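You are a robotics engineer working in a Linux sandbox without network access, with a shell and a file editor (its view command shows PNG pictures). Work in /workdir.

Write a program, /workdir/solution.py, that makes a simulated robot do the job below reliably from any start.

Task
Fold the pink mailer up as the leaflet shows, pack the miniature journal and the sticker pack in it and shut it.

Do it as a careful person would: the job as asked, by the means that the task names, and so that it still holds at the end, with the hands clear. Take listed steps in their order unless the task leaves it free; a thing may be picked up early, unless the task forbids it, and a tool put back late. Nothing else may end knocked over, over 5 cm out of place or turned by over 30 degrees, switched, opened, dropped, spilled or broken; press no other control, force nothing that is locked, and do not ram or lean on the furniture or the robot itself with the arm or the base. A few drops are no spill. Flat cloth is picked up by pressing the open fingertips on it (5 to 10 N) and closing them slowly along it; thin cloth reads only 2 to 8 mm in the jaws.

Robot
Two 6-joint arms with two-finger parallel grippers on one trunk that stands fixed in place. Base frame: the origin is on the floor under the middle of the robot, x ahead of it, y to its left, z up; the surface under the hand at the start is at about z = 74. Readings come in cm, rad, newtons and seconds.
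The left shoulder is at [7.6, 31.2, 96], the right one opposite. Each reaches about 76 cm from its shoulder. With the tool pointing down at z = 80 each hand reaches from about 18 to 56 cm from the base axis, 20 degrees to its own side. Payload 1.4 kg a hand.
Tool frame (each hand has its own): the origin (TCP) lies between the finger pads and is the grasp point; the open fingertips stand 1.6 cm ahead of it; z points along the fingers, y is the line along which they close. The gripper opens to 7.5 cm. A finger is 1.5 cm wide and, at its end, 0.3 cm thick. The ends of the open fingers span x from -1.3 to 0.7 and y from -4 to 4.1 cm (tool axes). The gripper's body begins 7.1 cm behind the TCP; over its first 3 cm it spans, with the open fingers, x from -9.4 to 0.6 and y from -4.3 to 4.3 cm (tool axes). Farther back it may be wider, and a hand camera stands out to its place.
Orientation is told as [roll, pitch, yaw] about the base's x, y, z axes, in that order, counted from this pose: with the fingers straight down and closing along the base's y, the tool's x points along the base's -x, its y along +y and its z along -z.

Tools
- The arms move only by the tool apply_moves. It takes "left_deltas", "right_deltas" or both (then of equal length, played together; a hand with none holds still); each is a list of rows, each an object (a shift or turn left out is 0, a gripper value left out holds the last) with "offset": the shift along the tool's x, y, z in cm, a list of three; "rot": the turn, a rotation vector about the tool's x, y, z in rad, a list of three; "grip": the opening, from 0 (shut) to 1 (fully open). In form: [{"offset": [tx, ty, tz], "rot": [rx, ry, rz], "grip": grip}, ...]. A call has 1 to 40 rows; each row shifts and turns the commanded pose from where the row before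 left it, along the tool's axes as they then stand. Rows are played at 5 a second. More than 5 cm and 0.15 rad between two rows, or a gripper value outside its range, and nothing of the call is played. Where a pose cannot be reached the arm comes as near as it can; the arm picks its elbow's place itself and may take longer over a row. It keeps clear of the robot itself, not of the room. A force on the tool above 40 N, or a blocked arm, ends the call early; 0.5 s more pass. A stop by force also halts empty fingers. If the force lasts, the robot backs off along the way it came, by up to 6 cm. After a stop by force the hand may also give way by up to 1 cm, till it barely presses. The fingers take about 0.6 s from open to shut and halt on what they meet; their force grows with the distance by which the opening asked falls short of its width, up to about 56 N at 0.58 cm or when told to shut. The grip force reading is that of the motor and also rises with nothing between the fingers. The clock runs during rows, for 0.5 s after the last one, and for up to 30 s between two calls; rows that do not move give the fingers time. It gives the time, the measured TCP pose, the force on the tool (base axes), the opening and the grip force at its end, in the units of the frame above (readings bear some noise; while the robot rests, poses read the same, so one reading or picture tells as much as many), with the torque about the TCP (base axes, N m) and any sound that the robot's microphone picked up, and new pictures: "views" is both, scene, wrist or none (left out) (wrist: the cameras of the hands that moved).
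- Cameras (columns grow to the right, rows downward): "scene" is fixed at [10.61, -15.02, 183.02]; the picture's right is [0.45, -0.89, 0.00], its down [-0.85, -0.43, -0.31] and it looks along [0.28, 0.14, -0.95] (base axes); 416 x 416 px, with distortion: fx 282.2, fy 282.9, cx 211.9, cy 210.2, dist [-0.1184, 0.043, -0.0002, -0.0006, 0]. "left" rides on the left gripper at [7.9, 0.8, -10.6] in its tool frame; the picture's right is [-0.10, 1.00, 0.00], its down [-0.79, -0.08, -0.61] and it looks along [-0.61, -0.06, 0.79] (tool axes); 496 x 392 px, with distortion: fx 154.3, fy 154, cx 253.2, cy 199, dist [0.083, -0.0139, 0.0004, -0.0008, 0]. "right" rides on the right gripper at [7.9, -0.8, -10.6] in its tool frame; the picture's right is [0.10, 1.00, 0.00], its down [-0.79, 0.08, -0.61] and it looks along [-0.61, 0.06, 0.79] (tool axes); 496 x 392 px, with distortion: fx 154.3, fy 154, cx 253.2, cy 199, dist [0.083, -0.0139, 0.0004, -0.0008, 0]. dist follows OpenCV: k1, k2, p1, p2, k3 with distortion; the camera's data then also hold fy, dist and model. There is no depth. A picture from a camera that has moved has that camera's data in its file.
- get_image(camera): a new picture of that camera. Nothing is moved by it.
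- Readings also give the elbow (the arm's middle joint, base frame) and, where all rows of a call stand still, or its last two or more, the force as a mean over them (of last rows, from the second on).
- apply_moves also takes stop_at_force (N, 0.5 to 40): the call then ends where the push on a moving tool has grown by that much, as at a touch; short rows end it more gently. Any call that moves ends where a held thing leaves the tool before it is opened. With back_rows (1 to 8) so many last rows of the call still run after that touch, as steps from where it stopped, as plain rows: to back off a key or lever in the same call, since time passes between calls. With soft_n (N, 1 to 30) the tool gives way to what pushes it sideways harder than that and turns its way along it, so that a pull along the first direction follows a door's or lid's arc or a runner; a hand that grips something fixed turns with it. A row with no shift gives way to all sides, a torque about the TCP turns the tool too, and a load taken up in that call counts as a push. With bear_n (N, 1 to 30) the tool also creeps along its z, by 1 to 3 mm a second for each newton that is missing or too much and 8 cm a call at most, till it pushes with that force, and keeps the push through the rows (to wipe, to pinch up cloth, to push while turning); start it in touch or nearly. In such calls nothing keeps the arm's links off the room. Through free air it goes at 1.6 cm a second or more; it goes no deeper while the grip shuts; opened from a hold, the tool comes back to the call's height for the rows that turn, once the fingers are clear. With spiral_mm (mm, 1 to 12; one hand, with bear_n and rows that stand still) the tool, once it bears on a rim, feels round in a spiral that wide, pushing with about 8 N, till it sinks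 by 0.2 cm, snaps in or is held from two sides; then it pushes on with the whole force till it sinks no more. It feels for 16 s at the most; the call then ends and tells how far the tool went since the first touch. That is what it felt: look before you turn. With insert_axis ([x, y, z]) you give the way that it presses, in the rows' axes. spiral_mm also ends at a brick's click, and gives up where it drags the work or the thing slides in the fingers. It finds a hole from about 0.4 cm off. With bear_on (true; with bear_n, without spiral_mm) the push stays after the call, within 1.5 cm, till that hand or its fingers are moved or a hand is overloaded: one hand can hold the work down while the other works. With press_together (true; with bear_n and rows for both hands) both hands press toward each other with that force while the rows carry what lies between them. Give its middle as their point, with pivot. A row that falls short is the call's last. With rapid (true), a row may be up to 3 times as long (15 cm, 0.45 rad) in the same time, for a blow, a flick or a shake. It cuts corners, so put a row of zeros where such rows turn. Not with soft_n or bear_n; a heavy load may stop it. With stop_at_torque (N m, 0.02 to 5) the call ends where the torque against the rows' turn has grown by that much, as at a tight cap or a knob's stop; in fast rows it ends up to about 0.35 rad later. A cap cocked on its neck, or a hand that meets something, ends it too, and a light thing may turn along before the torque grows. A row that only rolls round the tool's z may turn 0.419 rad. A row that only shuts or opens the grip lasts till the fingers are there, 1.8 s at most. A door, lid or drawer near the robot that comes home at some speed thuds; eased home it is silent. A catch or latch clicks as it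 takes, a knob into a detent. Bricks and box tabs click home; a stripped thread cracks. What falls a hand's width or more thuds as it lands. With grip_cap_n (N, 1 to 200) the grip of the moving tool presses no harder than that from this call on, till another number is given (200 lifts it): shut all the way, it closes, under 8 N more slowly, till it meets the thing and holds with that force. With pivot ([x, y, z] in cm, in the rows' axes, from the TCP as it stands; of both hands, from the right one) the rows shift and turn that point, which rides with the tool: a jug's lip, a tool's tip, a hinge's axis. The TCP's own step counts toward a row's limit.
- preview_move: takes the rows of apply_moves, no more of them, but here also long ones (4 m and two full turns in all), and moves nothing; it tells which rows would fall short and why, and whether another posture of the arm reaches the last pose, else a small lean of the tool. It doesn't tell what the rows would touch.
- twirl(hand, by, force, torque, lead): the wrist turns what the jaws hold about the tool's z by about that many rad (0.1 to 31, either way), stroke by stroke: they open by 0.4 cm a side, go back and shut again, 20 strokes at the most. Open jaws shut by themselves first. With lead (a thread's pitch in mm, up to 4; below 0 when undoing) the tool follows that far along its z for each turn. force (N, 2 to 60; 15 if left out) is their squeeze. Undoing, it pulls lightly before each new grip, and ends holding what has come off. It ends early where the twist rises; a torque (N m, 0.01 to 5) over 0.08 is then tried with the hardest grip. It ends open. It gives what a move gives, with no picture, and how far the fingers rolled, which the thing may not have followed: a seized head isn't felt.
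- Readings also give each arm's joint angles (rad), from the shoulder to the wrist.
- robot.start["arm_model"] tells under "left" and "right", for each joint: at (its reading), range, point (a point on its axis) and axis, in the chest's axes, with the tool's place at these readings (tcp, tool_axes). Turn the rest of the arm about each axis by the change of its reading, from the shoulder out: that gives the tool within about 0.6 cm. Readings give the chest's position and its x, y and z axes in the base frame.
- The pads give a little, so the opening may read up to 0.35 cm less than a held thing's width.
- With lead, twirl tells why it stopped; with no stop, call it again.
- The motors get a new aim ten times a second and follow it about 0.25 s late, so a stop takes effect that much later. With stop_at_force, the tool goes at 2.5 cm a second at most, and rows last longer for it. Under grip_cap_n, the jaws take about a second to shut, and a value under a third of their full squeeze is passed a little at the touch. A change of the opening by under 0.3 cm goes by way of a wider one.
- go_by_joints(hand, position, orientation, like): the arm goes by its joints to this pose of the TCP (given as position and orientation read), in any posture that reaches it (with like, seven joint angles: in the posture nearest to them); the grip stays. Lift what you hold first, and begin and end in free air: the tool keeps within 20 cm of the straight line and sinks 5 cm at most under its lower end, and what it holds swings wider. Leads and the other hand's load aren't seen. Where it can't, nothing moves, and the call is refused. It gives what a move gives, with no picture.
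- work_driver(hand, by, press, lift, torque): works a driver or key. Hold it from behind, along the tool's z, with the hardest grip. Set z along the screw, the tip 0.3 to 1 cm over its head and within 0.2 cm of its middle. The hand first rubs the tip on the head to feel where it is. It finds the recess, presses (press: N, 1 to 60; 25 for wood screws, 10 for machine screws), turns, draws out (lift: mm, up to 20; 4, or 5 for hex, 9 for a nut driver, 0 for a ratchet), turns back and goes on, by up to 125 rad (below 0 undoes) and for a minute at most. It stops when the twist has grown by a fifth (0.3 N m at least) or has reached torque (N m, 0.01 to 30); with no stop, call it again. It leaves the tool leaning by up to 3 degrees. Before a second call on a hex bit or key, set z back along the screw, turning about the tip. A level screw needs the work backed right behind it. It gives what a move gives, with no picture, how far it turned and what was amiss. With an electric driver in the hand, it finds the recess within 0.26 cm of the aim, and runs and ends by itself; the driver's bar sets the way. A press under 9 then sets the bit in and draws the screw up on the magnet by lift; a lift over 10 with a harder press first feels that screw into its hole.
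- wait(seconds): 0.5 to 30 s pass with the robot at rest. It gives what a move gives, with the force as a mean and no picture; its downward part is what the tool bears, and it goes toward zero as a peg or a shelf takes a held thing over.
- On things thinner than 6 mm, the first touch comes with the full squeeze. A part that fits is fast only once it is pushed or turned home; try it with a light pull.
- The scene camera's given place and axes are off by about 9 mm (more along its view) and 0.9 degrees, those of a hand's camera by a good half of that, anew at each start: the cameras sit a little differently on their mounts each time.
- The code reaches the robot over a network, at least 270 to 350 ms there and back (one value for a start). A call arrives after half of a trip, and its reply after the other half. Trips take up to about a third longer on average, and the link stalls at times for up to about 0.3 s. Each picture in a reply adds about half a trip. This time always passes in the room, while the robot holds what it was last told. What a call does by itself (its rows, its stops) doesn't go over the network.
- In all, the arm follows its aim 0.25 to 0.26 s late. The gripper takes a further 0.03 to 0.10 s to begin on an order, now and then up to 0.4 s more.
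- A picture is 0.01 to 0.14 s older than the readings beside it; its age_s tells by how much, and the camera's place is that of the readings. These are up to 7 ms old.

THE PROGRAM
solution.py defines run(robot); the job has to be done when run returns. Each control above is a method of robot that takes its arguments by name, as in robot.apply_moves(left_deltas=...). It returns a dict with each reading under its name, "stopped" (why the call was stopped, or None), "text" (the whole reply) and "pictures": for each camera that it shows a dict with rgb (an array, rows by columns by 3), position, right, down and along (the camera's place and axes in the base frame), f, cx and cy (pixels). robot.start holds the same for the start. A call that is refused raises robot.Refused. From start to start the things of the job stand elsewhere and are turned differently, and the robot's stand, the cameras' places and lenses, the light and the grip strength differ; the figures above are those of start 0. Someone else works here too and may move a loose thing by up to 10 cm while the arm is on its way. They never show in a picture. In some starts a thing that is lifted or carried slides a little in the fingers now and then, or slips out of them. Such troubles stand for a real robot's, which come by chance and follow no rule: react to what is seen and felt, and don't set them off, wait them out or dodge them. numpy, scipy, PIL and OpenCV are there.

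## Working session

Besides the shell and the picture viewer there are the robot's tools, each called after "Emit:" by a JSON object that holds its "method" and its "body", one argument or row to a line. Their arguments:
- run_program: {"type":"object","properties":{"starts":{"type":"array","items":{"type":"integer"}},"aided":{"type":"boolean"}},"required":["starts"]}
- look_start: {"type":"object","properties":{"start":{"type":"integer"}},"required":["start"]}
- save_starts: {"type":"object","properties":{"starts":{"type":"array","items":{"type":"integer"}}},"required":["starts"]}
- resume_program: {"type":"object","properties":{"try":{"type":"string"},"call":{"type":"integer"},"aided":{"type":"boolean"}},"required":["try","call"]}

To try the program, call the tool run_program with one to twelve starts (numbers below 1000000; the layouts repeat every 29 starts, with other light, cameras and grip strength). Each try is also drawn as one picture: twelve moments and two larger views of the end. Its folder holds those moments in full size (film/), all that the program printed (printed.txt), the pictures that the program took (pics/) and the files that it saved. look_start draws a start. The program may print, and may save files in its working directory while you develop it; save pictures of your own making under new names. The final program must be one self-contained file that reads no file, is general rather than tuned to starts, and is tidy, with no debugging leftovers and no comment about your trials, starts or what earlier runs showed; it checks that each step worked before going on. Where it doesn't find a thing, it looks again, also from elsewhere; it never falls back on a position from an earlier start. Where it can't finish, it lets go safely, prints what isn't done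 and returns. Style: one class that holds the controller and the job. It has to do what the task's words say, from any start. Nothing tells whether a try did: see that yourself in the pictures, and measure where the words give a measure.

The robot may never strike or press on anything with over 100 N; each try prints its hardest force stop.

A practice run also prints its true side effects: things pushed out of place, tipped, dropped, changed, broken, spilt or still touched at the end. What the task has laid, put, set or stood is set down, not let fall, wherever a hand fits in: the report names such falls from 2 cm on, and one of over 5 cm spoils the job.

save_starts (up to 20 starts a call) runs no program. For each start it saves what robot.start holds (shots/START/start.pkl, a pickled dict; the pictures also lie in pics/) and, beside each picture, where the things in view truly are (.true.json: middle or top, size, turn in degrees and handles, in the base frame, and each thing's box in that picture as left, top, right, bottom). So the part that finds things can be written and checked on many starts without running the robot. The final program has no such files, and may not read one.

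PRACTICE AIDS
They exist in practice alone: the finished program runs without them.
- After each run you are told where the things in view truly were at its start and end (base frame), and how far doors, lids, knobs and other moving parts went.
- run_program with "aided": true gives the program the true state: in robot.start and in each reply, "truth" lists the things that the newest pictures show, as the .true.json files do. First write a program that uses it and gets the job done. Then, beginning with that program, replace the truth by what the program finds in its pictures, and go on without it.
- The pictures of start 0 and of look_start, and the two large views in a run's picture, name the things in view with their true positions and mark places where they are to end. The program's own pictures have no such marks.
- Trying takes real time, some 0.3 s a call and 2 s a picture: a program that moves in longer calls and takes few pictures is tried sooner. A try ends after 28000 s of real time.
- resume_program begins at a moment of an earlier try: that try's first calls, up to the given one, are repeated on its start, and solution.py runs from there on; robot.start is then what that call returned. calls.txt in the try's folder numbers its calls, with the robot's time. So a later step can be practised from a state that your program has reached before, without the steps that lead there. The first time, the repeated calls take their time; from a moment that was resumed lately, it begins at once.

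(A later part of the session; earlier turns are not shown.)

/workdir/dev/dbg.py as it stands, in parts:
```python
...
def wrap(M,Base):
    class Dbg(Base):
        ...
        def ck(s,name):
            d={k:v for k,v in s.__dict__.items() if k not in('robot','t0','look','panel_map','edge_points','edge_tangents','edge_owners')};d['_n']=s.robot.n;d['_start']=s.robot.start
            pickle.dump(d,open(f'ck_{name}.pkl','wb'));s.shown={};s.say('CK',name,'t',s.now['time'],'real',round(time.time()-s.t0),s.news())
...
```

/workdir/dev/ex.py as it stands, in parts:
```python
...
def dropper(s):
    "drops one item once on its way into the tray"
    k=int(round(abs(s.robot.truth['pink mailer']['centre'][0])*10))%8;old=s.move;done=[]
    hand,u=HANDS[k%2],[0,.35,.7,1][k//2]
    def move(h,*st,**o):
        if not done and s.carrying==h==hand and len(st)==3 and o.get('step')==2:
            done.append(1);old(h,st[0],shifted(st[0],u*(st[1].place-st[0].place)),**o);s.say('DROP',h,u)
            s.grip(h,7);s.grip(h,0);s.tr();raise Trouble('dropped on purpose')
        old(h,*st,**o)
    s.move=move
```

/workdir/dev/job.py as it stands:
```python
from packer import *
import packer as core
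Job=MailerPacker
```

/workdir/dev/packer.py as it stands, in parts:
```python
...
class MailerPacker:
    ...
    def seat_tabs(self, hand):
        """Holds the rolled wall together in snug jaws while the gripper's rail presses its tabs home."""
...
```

Emit:
{"method": "run_program", "body": {
  "starts": [112,113,114,115,116,117,118,119],
  "aided": true
}}

```text
start 112: the program ran to its end; ended at 91 s after 45 calls; force stops 0; side effects: none; picture: runs/103_start112/film.png
truly, at the start (base frame, cm): pink mailer middle [47.8, 11.6, 74.1], turned -173.0 degrees; miniature journal middle [42.5, 31.3, 74.9], turned -128.0 degrees; pink mailer inside top [47.8, 11.2, 74.3], turned -173.0 degrees; sticker pack middle [37.3, -22.1, 74.8], turned -98.0 degrees; pink mailer right front ear middle [34.8, 18.8, 74.1], turned to -0.0 degrees (shut 90.0, open 0.0); pink mailer right outer wall middle [35.1, 10.1, 74.1], turned to -0.0 degrees (shut 90.0, open 0.0); pink mailer right wall top middle [31.8, 9.7, 74.1], turned to -0.0 degrees (shut 90.0, open 0.0); pink mailer right inner wall middle [28.6, 9.3, 74.1], turned to -0.0 degrees (shut 90.0, open 0.0); pink mailer right back ear middle [36.8, 1.5, 74.1], turned to 0.0 degrees (shut 90.0, open 0.0); pink mailer front wall middle [46.8, 20.3, 74.1], turned to 0.0 degrees (shut 90.0, open 0.0); pink mailer right lid wing middle [39.0, -7.2, 74.1], turned to 0.0 degrees (shut 90.0, open 0.0); pink mailer back wall middle [48.8, 2.8, 74.1], turned to -0.0 degrees (shut 90.0, open 0.0); pink mailer lid middle [49.8, -5.9, 74.1], turned to -0.0 degrees (shut 90.0, open 0.0); pink mailer left front ear middle [58.8, 21.6, 74.1], turned to -0.0 degrees (shut 90.0, open 0.0); pink mailer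 tuck flap middle [50.8, -14.1, 74.1], turned to -0.0 degrees (shut 90.0, open 0.0); pink mailer left outer wall middle [60.5, 13.0, 74.1], turned to -0.0 degrees (shut 90.0, open 0.0)
truly, at the end (base frame, cm): pink mailer middle [47.8, 11.6, 74.1], turned -173.0 degrees; miniature journal middle [42.5, 31.3, 74.9], turned -128.0 degrees; pink mailer inside top [47.8, 11.2, 74.3], turned -173.0 degrees; sticker pack middle [37.3, -22.1, 74.8], turned -98.0 degrees; pink mailer right front ear middle [34.8, 18.8, 74.1], turned to -0.0 degrees (shut 90.0, open 0.0); pink mailer front wall middle [46.8, 20.3, 74.1], turned to 0.0 degrees (shut 90.0, open 0.0); pink mailer right inner wall middle [28.6, 9.3, 74.1], turned to -0.0 degrees (shut 90.0, open 0.0); pink mailer right wall top middle [31.8, 9.7, 74.1], turned to -0.0 degrees (shut 90.0, open 0.0); pink mailer right outer wall middle [35.1, 10.1, 74.1], turned to -0.0 degrees (shut 90.0, open 0.0); pink mailer right lid wing middle [39.0, -7.2, 74.1], turned to 0.0 degrees (shut 90.0, open 0.0); pink mailer tuck flap middle [50.8, -14.1, 74.1], turned to -0.0 degrees (shut 90.0, open 0.0)
truly, parts that move: pink mailer right front ear turns from 90 (shut) to 0 (open) degrees: -0 at the start, -0 to -0 on the way, -0 at the end; pink mailer right outer wall turns from 90 (shut) to 0 (open) degrees: -0 at the start, -0 to -0 on the way, -0 at the end; pink mailer right wall top turns from 90 (shut) to 0 (open) degrees: -0 at the start, -0 to -0 on the way, -0 at the end; pink mailer right inner wall turns from 90 (shut) to 0 (open) degrees: -0 at the start, -0 to -0 on the way, -0 at the end; pink mailer right back ear turns from 90 (shut) to 0 (open) degrees: 0 at the start, 0 to 0 on the way, 0 at the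 end; pink mailer front wall turns from 90 (shut) to 0 (open) degrees: 0 at the start, 0 to 0 on the way, 0 at the end; pink mailer right lid wing turns from 90 (shut) to 0 (open) degrees: 0 at the start, 0 to 0 on the way, 0 at the end; pink mailer back wall turns from 90 (shut) to 0 (open) degrees: -0 at the start, -0 to -0 on the way, -0 at the end

start 113: the program ran to its end; ended at 93 s after 45 calls; force stops 0; side effects: none; picture: runs/103_start113/film.png
truly, at the start (base frame, cm): pink mailer middle [44.6, -0.7, 74.1], turned -56.0 degrees; miniature journal middle [42.0, 27.1, 74.9], turned 132.0 degrees; pink mailer inside top [45.0, -0.5, 74.3], turned -56.0 degrees; sticker pack middle [56.2, -33.2, 74.8], turned 163.0 degrees; pink mailer left wall top middle [35.5, 12.6, 74.1], turned to 0.0 degrees (shut 90.0, open 0.0); pink mailer left front ear middle [30.6, 4.4, 74.1], turned to -0.0 degrees (shut 90.0, open 0.0); pink mailer left inner wall middle [33.7, 15.2, 74.1], turned to 0.0 degrees (shut 90.0, open 0.0); pink mailer left outer wall middle [37.4, 9.9, 74.1], turned to -0.0 degrees (shut 90.0, open 0.0); pink mailer left back ear middle [45.0, 14.2, 74.1], turned to 0.0 degrees (shut 90.0, open 0.0); pink mailer front wall middle [37.4, -5.7, 74.1], turned to 0.0 degrees (shut 90.0, open 0.0); pink mailer back wall middle [52.0, 4.3, 74.1], turned to -0.0 degrees (shut 90.0, open 0.0); pink mailer right front ear middle [44.3, -15.6, 74.1], turned to -0.0 degrees (shut 90.0, open 0.0); pink mailer left lid wing middle [53.1, 18.3, 74.1], turned to 0.0 degrees (shut 90.0, open 0.0); pink mailer right outer wall middle [51.9, -11.3, 74.1], turned to -0.0 degrees (shut 90.0, open 0.0); pink mailer lid middle [59.1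, 9.2, 74.1], turned to -0.0 degrees (shut 90.0, open 0.0); pink mailer right wall top middle [53.7, -14.0, 74.1], turned to 0.0 degrees (shut 90.0, open 0.0)
truly, at the end (base frame, cm): pink mailer middle [44.6, -0.7, 74.1], turned -56.0 degrees; miniature journal middle [42.0, 27.1, 74.9], turned 132.0 degrees; pink mailer inside top [45.0, -0.5, 74.3], turned -56.0 degrees; sticker pack middle [56.2, -33.2, 74.8], turned 163.0 degrees; pink mailer left inner wall middle [33.7, 15.2, 74.1], turned to 0.0 degrees (shut 90.0, open 0.0); pink mailer left wall top middle [35.5, 12.6, 74.1], turned to 0.0 degrees (shut 90.0, open 0.0); pink mailer right front ear middle [44.3, -15.6, 74.1], turned to -0.0 degrees (shut 90.0, open 0.0); pink mailer left outer wall middle [37.4, 9.9, 74.1], turned to -0.0 degrees (shut 90.0, open 0.0); pink mailer left back ear middle [45.0, 14.2, 74.1], turned to 0.0 degrees (shut 90.0, open 0.0); pink mailer left lid wing middle [53.1, 18.3, 74.1], turned to 0.0 degrees (shut 90.0, open 0.0); pink mailer front wall middle [37.4, -5.7, 74.1], turned to 0.0 degrees (shut 90.0, open 0.0); pink mailer left front ear middle [30.6, 4.4, 74.1], turned to -0.0 degrees (shut 90.0, open 0.0)
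truly, parts that move: pink mailer left wall top turns from 90 (shut) to 0 (open) degrees: 0 at the start, 0 to 0 on the way, 0 at the end; pink mailer left front ear turns from 90 (shut) to 0 (open) degrees: -0 at the start, -0 to -0 on the way, -0 at the end; pink mailer left inner wall turns from 90 (shut) to 0 (open) degrees: 0 at the start, 0 to 0 on the way, 0 at the end; pink mailer left outer wall turns from 90 (shut) to 0 (open) degrees: -0 at the start, -0 to -0 on the way, -0 at the end; pink mailer left back ear turns from 90 (shut) to 0 (open) degrees: 0 at the start, 0 to 0 on the way, 0 at the end; pink mailer front wall turns from 90 (shut) to 0 (open) degrees: 0 at the start, 0 to 0 on the way, 0 at the end; pink mailer back wall turns from 90 (shut) to 0 (open) degrees: -0 at the start, -0 to -0 on the way, -0 at the end; pink mailer right front ear turns from 90 (shut) to 0 (open) degrees: -0 at the start, -0 to -0 on the way, -0 at the end

start 114: the program ran to its end; ended at 93 s after 45 calls; force stops 0; side effects: none; picture: runs/103_start114/film.png
truly, at the start (base frame, cm): pink mailer middle [43.8, -5.7, 74.1], turned -54.0 degrees; miniature journal middle [37.8, 27.7, 74.9], turned 101.0 degrees; pink mailer inside top [44.2, -5.5, 74.3], turned -54.0 degrees; sticker pack middle [37.1, -34.4, 74.8], turned 58.0 degrees; pink mailer left inner wall middle [32.4, 9.9, 74.1], turned to 0.0 degrees (shut 90.0, open 0.0); pink mailer left wall top middle [34.3, 7.3, 74.1], turned to 0.0 degrees (shut 90.0, open 0.0); pink mailer left front ear middle [29.6, -1.1, 74.1], turned to -0.0 degrees (shut 90.0, open 0.0); pink mailer left outer wall middle [36.3, 4.6, 74.1], turned to -0.0 degrees (shut 90.0, open 0.0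); pink mailer left back ear middle [43.7, 9.2, 74.1], turned to 0.0 degrees (shut 90.0, open 0.0); pink mailer front wall middle [36.7, -10.9, 74.1], turned to 0.0 degrees (shut 90.0, open 0.0); pink mailer back wall middle [51.0, -0.5, 74.1], turned to -0.0 degrees (shut 90.0, open 0.0); pink mailer left lid wing middle [51.7, 13.5, 74.1], turned to 0.0 degrees (shut 90.0, open 0.0); pink mailer lid middle [58.0, 4.6, 74.1], turned to -0.0 degrees (shut 90.0, open 0.0); pink mailer right front ear middle [43.9, -20.6, 74.1], turned to -0.0 degrees (shut 90.0, open 0.0); pink mailer right outer wall middle [51.4, -16.0, 74.1], turned to -0.0 degrees (shut 90.0, open 0.0); pink mailer right back ear middle [58.0, -10.3, 74.1], turned to 0.0 degrees (shut 90.0, open 0.0)
truly, at the end (base frame, cm): pink mailer middle [43.8, -5.7, 74.1], turned -54.0 degrees; miniature journal middle [37.8, 27.7, 74.9], turned 101.0 degrees; pink mailer inside top [44.2, -5.5, 74.3], turned -54.0 degrees; sticker pack middle [37.1, -34.4, 74.8], turned 58.0 degrees; pink mailer right front ear middle [43.9, -20.6, 74.1], turned to -0.0 degrees (shut 90.0, open 0.0); pink mailer front wall middle [36.7, -10.9, 74.1], turned to 0.0 degrees (shut 90.0, open 0.0); pink mailer left inner wall middle [32.4, 9.9, 74.1], turned to 0.0 degrees (shut 90.0, open 0.0); pink mailer right inner wall middle [55.2, -21.3, 74.1], turned to 0.0 degrees (shut 90.0, open 0.0); pink mailer right wall top middle [53.3, -18.7, 74.1], turned to 0.0 degrees (shut 90.0, open 0.0); pink mailer right outer wall middle [51.4, -16.0, 74.1], turned to -0.0 degrees (shut 90.0, open 0.0); pink mailer left wall top middle [34.3, 7.3, 74.1], turned to 0.0 degrees (shut 90.0, open 0.0); pink mailer left back ear middle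 [43.7, 9.2, 74.1], turned to 0.0 degrees (shut 90.0, open 0.0); pink mailer left lid wing middle [51.7, 13.5, 74.1], turned to 0.0 degrees (shut 90.0, open 0.0); pink mailer left outer wall middle [36.3, 4.6, 74.1], turned to -0.0 degrees (shut 90.0, open 0.0)
truly, parts that move: pink mailer left inner wall turns from 90 (shut) to 0 (open) degrees: 0 at the start, 0 to 0 on the way, 0 at the end; pink mailer left wall top turns from 90 (shut) to 0 (open) degrees: 0 at the start, 0 to 0 on the way, 0 at the end; pink mailer left front ear turns from 90 (shut) to 0 (open) degrees: -0 at the start, -0 to -0 on the way, -0 at the end; pink mailer left outer wall turns from 90 (shut) to 0 (open) degrees: -0 at the start, -0 to -0 on the way, -0 at the end; pink mailer left back ear turns from 90 (shut) to 0 (open) degrees: 0 at the start, 0 to 0 on the way, 0 at the end; pink mailer front wall turns from 90 (shut) to 0 (open) degrees: 0 at the start, 0 to 0 on the way, 0 at the end; pink mailer back wall turns from 90 (shut) to 0 (open) degrees: -0 at the start, -0 to -0 on the way, -0 at the end; pink mailer left lid wing turns from 90 (shut) to 0 (open) degrees: 0 at the start, 0 to 0 on the way, 0 at the end

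start 115: the program ran to its end; ended at 89 s after 45 calls; force stops 0; side effects: none; picture: runs/103_start115/film.png
truly, at the start (base frame, cm): pink mailer middle [44.7, 1.8, 74.1], turned -83.0 degrees; miniature journal middle [44.5, 45.1, 74.9], turned -84.0 degrees; pink mailer inside top [45.1, 1.8, 74.3], turned -83.0 degrees; sticker pack middle [32.1, -39.2, 74.8], turned -132.0 degrees; pink mailer right front ear middle [37.4, -11.2, 74.1], turned to -0.0 degrees (shut 90.0, open 0.0); pink mailer front wall middle [35.9, 0.8, 74.1], turned to 0.0 degrees (shut 90.0, open 0.0); pink mailer right outer wall middle [46.2, -10.9, 74.1], turned to -0.0 degrees (shut 90.0, open 0.0); pink mailer right wall top middle [46.5, -14.2, 74.1], turned to 0.0 degrees (shut 90.0, open 0.0); pink mailer right inner wall middle [46.9, -17.4, 74.1], turned to 0.0 degrees (shut 90.0, open 0.0); pink mailer right back ear middle [54.7, -9.2, 74.1], turned to 0.0 degrees (shut 90.0, open 0.0); pink mailer left front ear middle [34.6, 12.8, 74.1], turned to -0.0 degrees (shut 90.0, open 0.0); pink mailer back wall middle [53.5, 2.8, 74.1], turned to -0.0 degrees (shut 90.0, open 0.0); pink mailer left outer wall middle [43.2, 14.5, 74.1], turned to -0.0 degrees (shut 90.0, open 0.0); pink mailer left inner wall middle [42.5, 21.0, 74.1], turned to 0.0 degrees (shut 90.0, open 0.0); pink mailer left wall top middle [42.9, 17.8, 74.1], turned to 0.0 degrees (shut 90.0, open 0.0); pink mailer right lid wing middle [63.5, -7.0, 74.1], turned to 0.0 degrees (shut 90.0, open 0.0)
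truly, at the end (base frame, cm): pink mailer middle [44.7, 1.8, 74.1], turned -83.0 degrees; miniature journal middle [44.5, 45.1, 74.9], turned -84.0 degrees; pink mailer inside top [45.1, 1.8, 74.3], turned -83.0 degrees; sticker pack middle [32.1, -39.2, 74.8], turned -132.0 degrees; pink mailer left inner wall middle [42.5, 21.0, 74.1], turned to 0.0 degrees (shut 90.0, open 0.0); pink mailer left wall top middle [42.9, 17.8, 74.1], turned to 0.0 degrees (shut 90.0, open 0.0); pink mailer left front ear middle [34.6, 12.8, 74.1], turned to -0.0 degrees (shut 90.0, open 0.0); pink mailer left outer wall middle [43.2, 14.5, 74.1], turned to -0.0 degrees (shut 90.0, open 0.0); pink mailer right front ear middle [37.4, -11.2, 74.1], turned to -0.0 degrees (shut 90.0, open 0.0); pink mailer right inner wall middle [46.9, -17.4, 74.1], turned to 0.0 degrees (shut 90.0, open 0.0); pink mailer right wall top middle [46.5, -14.2, 74.1], turned to 0.0 degrees (shut 90.0, open 0.0); pink mailer right outer wall middle [46.2, -10.9, 74.1], turned to -0.0 degrees (shut 90.0, open 0.0)
truly, parts that move: pink mailer right front ear turns from 90 (shut) to 0 (open) degrees: -0 at the start, -0 to -0 on the way, -0 at the end; pink mailer front wall turns from 90 (shut) to 0 (open) degrees: 0 at the start, 0 to 0 on the way, 0 at the end; pink mailer right outer wall turns from 90 (shut) to 0 (open) degrees: -0 at the start, -0 to -0 on the way, -0 at the end; pink mailer right wall top turns from 90 (shut) to 0 (open) degrees: 0 at the start, 0 to 0 on the way, 0 at the end; pink mailer right inner wall turns from 90 (shut) to 0 (open) degrees: 0 at the start, 0 to 0 on the way, 0 at the end; pink mailer right back ear turns from 90 (shut) to 0 (open) degrees: 0 at the start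, 0 to 0 on the way, 0 at the end; pink mailer left front ear turns from 90 (shut) to 0 (open) degrees: -0 at the start, -0 to -0 on the way, -0 at the end; pink mailer back wall turns from 90 (shut) to 0 (open) degrees: -0 at the start, -0 to -0 on the way, -0 at the end

start 116: the program ran to its end; ended at 96 s after 45 calls; force stops 0; side effects: none; picture: runs/103_start116/film.png
truly, at the start (base frame, cm): pink mailer middle [35.0, 1.2, 74.1], turned -55.0 degrees; miniature journal middle [53.3, 29.2, 74.9], turned 120.0 degrees; pink mailer inside top [35.3, 1.4, 74.3], turned -55.0 degrees; sticker pack middle [38.1, -25.6, 74.8], turned -54.0 degrees; pink mailer front wall middle [27.7, -3.9, 74.1], turned to 0.0 degrees (shut 90.0, open 0.0); pink mailer right front ear middle [34.7, -13.8, 74.1], turned to -0.0 degrees (shut 90.0, open 0.0); pink mailer left front ear middle [20.9, 6.1, 74.1], turned to -0.0 degrees (shut 90.0, open 0.0); pink mailer right outer wall middle [42.3, -9.4, 74.1], turned to -0.0 degrees (shut 90.0, open 0.0); pink mailer right wall top middle [44.1, -12.1, 74.1], turned to 0.0 degrees (shut 90.0, open 0.0); pink mailer left outer wall middle [27.7, 11.7, 74.1], turned to -0.0 degrees (shut 90.0, open 0.0); pink mailer right inner wall middle [46.0, -14.7, 74.1], turned to 0.0 degrees (shut 90.0, open 0.0); pink mailer back wall middle [42.3, 6.2, 74.1], turned to -0.0 degrees (shut 90.0, open 0.0); pink mailer left wall top middle [25.8, 14.4, 74.1], turned to 0.0 degrees (shut 90.0, open 0.0); pink mailer right back ear middle [49.0, -3.8, 74.1], turned to 0.0 degrees (shut 90.0, open 0.0); pink mailer left inner wall middle [24.0, 17.0, 74.1], turned to 0.0 degrees (shut 90.0, open 0.0); pink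 mailer left back ear middle [35.2, 16.1, 74.1], turned to 0.0 degrees (shut 90.0, open 0.0)
truly, at the end (base frame, cm): pink mailer middle [35.0, 1.2, 74.1], turned -55.0 degrees; miniature journal middle [53.3, 29.2, 74.9], turned 120.0 degrees; pink mailer inside top [35.3, 1.4, 74.3], turned -55.0 degrees; sticker pack middle [38.1, -25.6, 74.8], turned -54.0 degrees; pink mailer left inner wall middle [24.0, 17.0, 74.1], turned to 0.0 degrees (shut 90.0, open 0.0); pink mailer left wall top middle [25.8, 14.4, 74.1], turned to 0.0 degrees (shut 90.0, open 0.0); pink mailer left back ear middle [35.2, 16.1, 74.1], turned to 0.0 degrees (shut 90.0, open 0.0); pink mailer left lid wing middle [43.3, 20.1, 74.1], turned to 0.0 degrees (shut 90.0, open 0.0); pink mailer right front ear middle [34.7, -13.8, 74.1], turned to -0.0 degrees (shut 90.0, open 0.0); pink mailer left outer wall middle [27.7, 11.7, 74.1], turned to -0.0 degrees (shut 90.0, open 0.0); pink mailer right inner wall middle [46.0, -14.7, 74.1], turned to 0.0 degrees (shut 90.0, open 0.0); pink mailer right wall top middle [44.1, -12.1, 74.1], turned to 0.0 degrees (shut 90.0, open 0.0); pink mailer left front ear middle [20.9, 6.1, 74.1], turned to -0.0 degrees (shut 90.0, open 0.0); pink mailer right outer wall middle [42.3, -9.4, 74.1], turned to -0.0 degrees (shut 90.0, open 0.0); pink mailer front wall middle [27.7, -3.9, 74.1], turned to 0.0 degrees (shut 90.0, open 0.0)
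truly, parts that move: pink mailer front wall turns from 90 (shut) to 0 (open) degrees: 0 at the start, 0 to 0 on the way, 0 at the end; pink mailer right front ear turns from 90 (shut) to 0 (open) degrees: -0 at the start, -0 to -0 on the way, -0 at the end; pink mailer left front ear turns from 90 (shut) to 0 (open) degrees: -0 at the start, -0 to -0 on the way, -0 at the end; pink mailer right outer wall turns from 90 (shut) to 0 (open) degrees: -0 at the start, -0 to -0 on the way, -0 at the end; pink mailer right wall top turns from 90 (shut) to 0 (open) degrees: 0 at the start, 0 to 0 on the way, 0 at the end; pink mailer left outer wall turns from 90 (shut) to 0 (open) degrees: -0 at the start, -0 to -0 on the way, -0 at the end; pink mailer right inner wall turns from 90 (shut) to 0 (open) degrees: 0 at the start, 0 to 0 on the way, 0 at the end; pink mailer back wall turns from 90 (shut) to 0 (open) degrees: -0 at the start, -0 to -0 on the way, -0 at the end

start 117: the program ran to its end; ended at 91 s after 45 calls; force stops 0; side effects: none; picture: runs/103_start117/film.png
truly, at the start (base frame, cm): pink mailer middle [37.6, -0.7, 74.1], turned -84.0 degrees; miniature journal middle [31.5, 42.5, 74.9], turned 28.0 degrees; pink mailer inside top [38.0, -0.7, 74.3], turned -84.0 degrees; sticker pack middle [26.7, -28.2, 74.8], turned 45.0 degrees; pink mailer right front ear middle [30.2, -13.7, 74.1], turned to -0.0 degrees (shut 90.0, open 0.0); pink mailer right outer wall middle [38.9, -13.4, 74.1], turned to -0.0 degrees (shut 90.0, open 0.0); pink mailer front wall middle [28.8, -1.6, 74.1], turned to 0.0 degrees (shut 90.0, open 0.0); pink mailer right wall top middle [39.2, -16.7, 74.1], turned to 0.0 degrees (shut 90.0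, open 0.0); pink mailer right inner wall middle [39.6, -19.9, 74.1], turned to 0.0 degrees (shut 90.0, open 0.0); pink mailer left front ear middle [27.6, 10.4, 74.1], turned to -0.0 degrees (shut 90.0, open 0.0); pink mailer left wall top middle [35.9, 15.3, 74.1], turned to 0.0 degrees (shut 90.0, open 0.0); pink mailer left outer wall middle [36.2, 12.0, 74.1], turned to -0.0 degrees (shut 90.0, open 0.0); pink mailer left inner wall middle [35.6, 18.5, 74.1], turned to 0.0 degrees (shut 90.0, open 0.0); pink mailer right back ear middle [47.5, -11.8, 74.1], turned to 0.0 degrees (shut 90.0, open 0.0); pink mailer back wall middle [46.4, 0.2, 74.1], turned to -0.0 degrees (shut 90.0, open 0.0); pink mailer left back ear middle [45.0, 12.2, 74.1], turned to 0.0 degrees (shut 90.0, open 0.0)
truly, at the end (base frame, cm): pink mailer middle [37.6, -0.7, 74.1], turned -84.0 degrees; miniature journal middle [31.5, 42.5, 74.9], turned 28.0 degrees; pink mailer inside top [38.0, -0.7, 74.3], turned -84.0 degrees; sticker pack middle [26.7, -28.2, 74.8], turned 45.0 degrees; pink mailer left inner wall middle [35.6, 18.5, 74.1], turned to 0.0 degrees (shut 90.0, open 0.0); pink mailer right inner wall middle [39.6, -19.9, 74.1], turned to 0.0 degrees (shut 90.0, open 0.0); pink mailer right front ear middle [30.2, -13.7, 74.1], turned to -0.0 degrees (shut 90.0, open 0.0); pink mailer left wall top middle [35.9, 15.3, 74.1], turned to 0.0 degrees (shut 90.0, open 0.0); pink mailer right wall top middle [39.2, -16.7, 74.1], turned to 0.0 degrees (shut 90.0, open 0.0); pink mailer left front ear middle [27.6, 10.4, 74.1], turned to -0.0 degrees (shut 90.0, open 0.0); pink mailer right outer wall middle [38.9, -13.4, 74.1], turned to -0.0 degrees (shut 90.0, open 0.0); pink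 mailer left outer wall middle [36.2, 12.0, 74.1], turned to -0.0 degrees (shut 90.0, open 0.0); pink mailer left back ear middle [45.0, 12.2, 74.1], turned to 0.0 degrees (shut 90.0, open 0.0); pink mailer right back ear middle [47.5, -11.8, 74.1], turned to 0.0 degrees (shut 90.0, open 0.0)
truly, parts that move: pink mailer right front ear turns from 90 (shut) to 0 (open) degrees: -0 at the start, -0 to -0 on the way, -0 at the end; pink mailer right outer wall turns from 90 (shut) to 0 (open) degrees: -0 at the start, -0 to -0 on the way, -0 at the end; pink mailer front wall turns from 90 (shut) to 0 (open) degrees: 0 at the start, 0 to 0 on the way, 0 at the end; pink mailer right wall top turns from 90 (shut) to 0 (open) degrees: 0 at the start, 0 to 0 on the way, 0 at the end; pink mailer right inner wall turns from 90 (shut) to 0 (open) degrees: 0 at the start, 0 to 0 on the way, 0 at the end; pink mailer left front ear turns from 90 (shut) to 0 (open) degrees: -0 at the start, -0 to -0 on the way, -0 at the end; pink mailer left wall top turns from 90 (shut) to 0 (open) degrees: 0 at the start, 0 to 0 on the way, 0 at the end; pink mailer left outer wall turns from 90 (shut) to 0 (open) degrees: -0 at the start, -0 to -0 on the way, -0 at the end

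start 118: the program ran to its end; ended at 95 s after 45 calls; force stops 0; side effects: none; picture: runs/103_start118/film.png
truly, at the start (base frame, cm): pink mailer middle [40.0, -1.1, 74.1], turned 38.0 degrees; miniature journal middle [44.1, 32.2, 74.9], turned 25.0 degrees; pink mailer inside top [39.7, -0.8, 74.3], turned 38.0 degrees; sticker pack middle [52.2, -24.7, 74.8], turned -94.0 degrees; pink mailer lid middle [29.3, 12.8, 74.1], turned to -0.0 degrees (shut 90.0, open 0.0); pink mailer left lid wing middle [20.6, 6.2, 74.1], turned to 0.0 degrees (shut 90.0, open 0.0); pink mailer back wall middle [34.6, 5.9, 74.1], turned to -0.0 degrees (shut 90.0, open 0.0); pink mailer tuck flap middle [24.2, 19.4, 74.1], turned to -0.0 degrees (shut 90.0, open 0.0); pink mailer left back ear middle [25.1, -1.6, 74.1], turned to 0.0 degrees (shut 90.0, open 0.0); pink mailer right lid wing middle [37.8, 19.5, 74.1], turned to 0.0 degrees (shut 90.0, open 0.0); pink mailer right back ear middle [44.3, 13.2, 74.1], turned to 0.0 degrees (shut 90.0, open 0.0); pink mailer left outer wall middle [29.8, -8.9, 74.1], turned to -0.0 degrees (shut 90.0, open 0.0); pink mailer left wall top middle [27.2, -10.9, 74.1], turned to 0.0 degrees (shut 90.0, open 0.0); pink mailer left inner wall middle [24.7, -12.9, 74.1], turned to 0.0 degrees (shut 90.0, open 0.0); pink mailer right outer wall middle [50.1, 6.7, 74.1], turned to -0.0 degrees (shut 90.0, open 0.0); pink mailer front wall middle [45.4, -8.1, 74.1], turned to 0.0 degrees (shut 90.0, open 0.0)
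truly, at the end (base frame, cm): pink mailer middle [40.0, -1.1, 74.1], turned 38.0 degrees; miniature journal middle [44.1, 32.2, 74.9], turned 25.0 degrees; pink mailer inside top [39.7, -0.8, 74.3], turned 38.0 degrees; sticker pack middle [52.2, -24.7, 74.8], turned -94.0 degrees; pink mailer tuck flap middle [24.2, 19.4, 74.1], turned to -0.0 degrees (shut 90.0, open 0.0); pink mailer right lid wing middle [37.8, 19.5, 74.1], turned to 0.0 degrees (shut 90.0, open 0.0); pink mailer lid middle [29.3, 12.8, 74.1], turned to -0.0 degrees (shut 90.0, open 0.0); pink mailer left inner wall middle [24.7, -12.9, 74.1], turned to 0.0 degrees (shut 90.0, open 0.0); pink mailer left front ear middle [35.7, -15.4, 74.1], turned to -0.0 degrees (shut 90.0, open 0.0); pink mailer left wall top middle [27.2, -10.9, 74.1], turned to 0.0 degrees (shut 90.0, open 0.0); pink mailer right back ear middle [44.3, 13.2, 74.1], turned to 0.0 degrees (shut 90.0, open 0.0); pink mailer left outer wall middle [29.8, -8.9, 74.1], turned to -0.0 degrees (shut 90.0, open 0.0); pink mailer left lid wing middle [20.6, 6.2, 74.1], turned to 0.0 degrees (shut 90.0, open 0.0); pink mailer back wall middle [34.6, 5.9, 74.1], turned to -0.0 degrees (shut 90.0, open 0.0)
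truly, parts that move: pink mailer lid turns from 90 (shut) to 0 (open) degrees: -0 at the start, -0 to -0 on the way, -0 at the end; pink mailer left lid wing turns from 90 (shut) to 0 (open) degrees: 0 at the start, 0 to 0 on the way, 0 at the end; pink mailer back wall turns from 90 (shut) to 0 (open) degrees: -0 at the start, -0 to -0 on the way, -0 at the end; pink mailer tuck flap turns from 90 (shut) to 0 (open) degrees: -0 at the start, -0 to -0 on the way, -0 at the end; pink mailer left back ear turns from 90 (shut) to 0 (open) degrees: 0 at the start, 0 to 0 on the way, 0 at the end; pink mailer right lid wing turns from 90 (shut) to 0 (open) degrees: 0 at the start, 0 to 0 on the way, 0 at the end; pink mailer right back ear turns from 90 (shut) to 0 (open) degrees: 0 at the start, 0 to 0 on the way, 0 at the end; pink mailer left outer wall turns from 90 (shut) to 0 (open) degrees: -0 at the start, -0 to -0 on the way, -0 at the end

start 119: the program ran to its end; ended at 91 s after 45 calls; force stops 0; side effects: none; picture: runs/103_start119/film.png
truly, at the start (base frame, cm): pink mailer middle [48.2, -3.1, 74.1], turned -8.0 degrees; miniature journal middle [41.0, 36.3, 74.9], turned -58.0 degrees; pink mailer inside top [48.3, -2.7, 74.3], turned -8.0 degrees; sticker pack middle [58.6, -33.9, 74.8], turned -29.0 degrees; pink mailer left inner wall middle [29.1, -0.3, 74.1], turned to -0.0 degrees (shut 90.0, open 0.0); pink mailer left back ear middle [37.5, 7.3, 74.1], turned to 0.0 degrees (shut 90.0, open 0.0); pink mailer left wall top middle [32.3, -0.8, 74.1], turned to -0.0 degrees (shut 90.0, open 0.0); pink mailer left outer wall middle [35.6, -1.3, 74.1], turned to -0.0 degrees (shut 90.0, open 0.0); pink mailer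 left lid wing middle [40.1, 15.9, 74.1], turned to 0.0 degrees (shut 90.0, open 0.0); pink mailer left front ear middle [35.0, -10.0, 74.1], turned to -0.0 degrees (shut 90.0, open 0.0); pink mailer back wall middle [49.5, 5.6, 74.1], turned to -0.0 degrees (shut 90.0, open 0.0); pink mailer lid middle [50.8, 14.2, 74.1], turned to -0.0 degrees (shut 90.0, open 0.0); pink mailer tuck flap middle [52.0, 22.5, 74.1], turned to -0.0 degrees (shut 90.0, open 0.0); pink mailer front wall middle [46.9, -11.9, 74.1], turned to 0.0 degrees (shut 90.0, open 0.0)
truly, at the end (base frame, cm): pink mailer middle [48.2, -3.1, 74.1], turned -8.0 degrees; miniature journal middle [41.0, 36.3, 74.9], turned -58.0 degrees; pink mailer inside top [48.3, -2.7, 74.3], turned -8.0 degrees; sticker pack middle [58.6, -33.9, 74.8], turned -29.0 degrees; pink mailer left lid wing middle [40.1, 15.9, 74.1], turned to 0.0 degrees (shut 90.0, open 0.0); pink mailer tuck flap middle [52.0, 22.5, 74.1], turned to -0.0 degrees (shut 90.0, open 0.0); pink mailer left front ear middle [35.0, -10.0, 74.1], turned to -0.0 degrees (shut 90.0, open 0.0); pink mailer left back ear middle [37.5, 7.3, 74.1], turned to 0.0 degrees (shut 90.0, open 0.0); pink mailer lid middle [50.8, 14.2, 74.1], turned to -0.0 degrees (shut 90.0, open 0.0); pink mailer front wall middle [46.9, -11.9, 74.1], turned to 0.0 degrees (shut 90.0, open 0.0)
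truly, parts that move: pink mailer left inner wall turns from 90 (shut) to 0 (open) degrees: -0 at the start, -0 to -0 on the way, -0 at the end; pink mailer left back ear turns from 90 (shut) to 0 (open) degrees: 0 at the start, 0 to 0 on the way, 0 at the end; pink mailer left wall top turns from 90 (shut) to 0 (open) degrees: -0 at the start, -0 to -0 on the way, -0 at the end; pink mailer left outer wall turns from 90 (shut) to 0 (open) degrees: -0 at the start, -0 to -0 on the way, -0 at the end; pink mailer left lid wing turns from 90 (shut) to 0 (open) degrees: 0 at the start, 0 to 0 on the way, 0 at the end; pink mailer left front ear turns from 90 (shut) to 0 (open) degrees: -0 at the start, -0 to -0 on the way, -0 at the end; pink mailer back wall turns from 90 (shut) to 0 (open) degrees: -0 at the start, -0 to -0 on the way, -0 at the end; pink mailer lid turns from 90 (shut) to 0 (open) degrees: -0 at the start, -0 to -0 on the way, -0 at the end
```

```bash
cd /workdir; for d in runs/103_*; do echo $d $(grep -c "seat_tabs.* L(" $d/log.txt) $(grep -c "seat_tabs.* R(" $d/log.txt); grep -A0 "DROP\|TROUBLE\|EXC\|CK packP" $d/log.txt | sed 's/ real.*M(/ M(/; s/ F=.*//' | grep -v "^--\|on purpose" | cut -c1-170; grep -A4 DROP $d/log.txt | grep TRUE | head -1 | sed 's/ F=.*//'; done
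```

```text
runs/103_start112 0 0
[43] EXC AttributeError("Can't get local object 'dropper.<locals>.move'") ['exp:3', 'go:65', 'ck:44']
runs/103_start113 0 0
[43] EXC AttributeError("Can't get local object 'dropper.<locals>.move'") ['exp:3', 'go:65', 'ck:44']
runs/103_start114 0 0
[43] EXC AttributeError("Can't get local object 'dropper.<locals>.move'") ['exp:3', 'go:65', 'ck:44']
runs/103_start115 0 0
[43] EXC AttributeError("Can't get local object 'dropper.<locals>.move'") ['exp:3', 'go:65', 'ck:44']
runs/103_start116 0 0
[43] EXC AttributeError("Can't get local object 'dropper.<locals>.move'") ['exp:3', 'go:65', 'ck:44']
runs/103_start117 0 0
[43] EXC AttributeError("Can't get local object 'dropper.<locals>.move'") ['exp:3', 'go:65', 'ck:44']
runs/103_start118 0 0
[43] EXC AttributeError("Can't get local object 'dropper.<locals>.move'") ['exp:3', 'go:65', 'ck:44']
runs/103_start119 0 0
[43] EXC AttributeError("Can't get local object 'dropper.<locals>.move'") ['exp:3', 'go:65', 'ck:44']
```

```bash
cd /workdir; sed -i "s/not in('robot','t0','look',/not in('robot','t0','look','move',/" dev/dbg.py; grep -c "'move','panel" dev/dbg.py; python3 -c "
print([int(round(x*10))%8 for x in (47.8,44.6,43.8,44.7,35.0,37.6,40.0,48.2)])"; sed -i "s/k=int(round(abs(s.robot.truth\['pink mailer'\]\['centre'\]\[0\])\*10))%8/k=[478,446,438,447,350,376,400,482].index(int(round(s.robot.truth['pink mailer']['centre'][0]*10)))/" dev/ex.py; grep -n "k=\[478" dev/ex.py | cut -c1-80
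```

```text
1
[6, 6, 6, 7, 6, 0, 0, 2]
75:    k=[478,446,438,447,350,376,400,482].index(int(round(s.robot.truth['pink m
```

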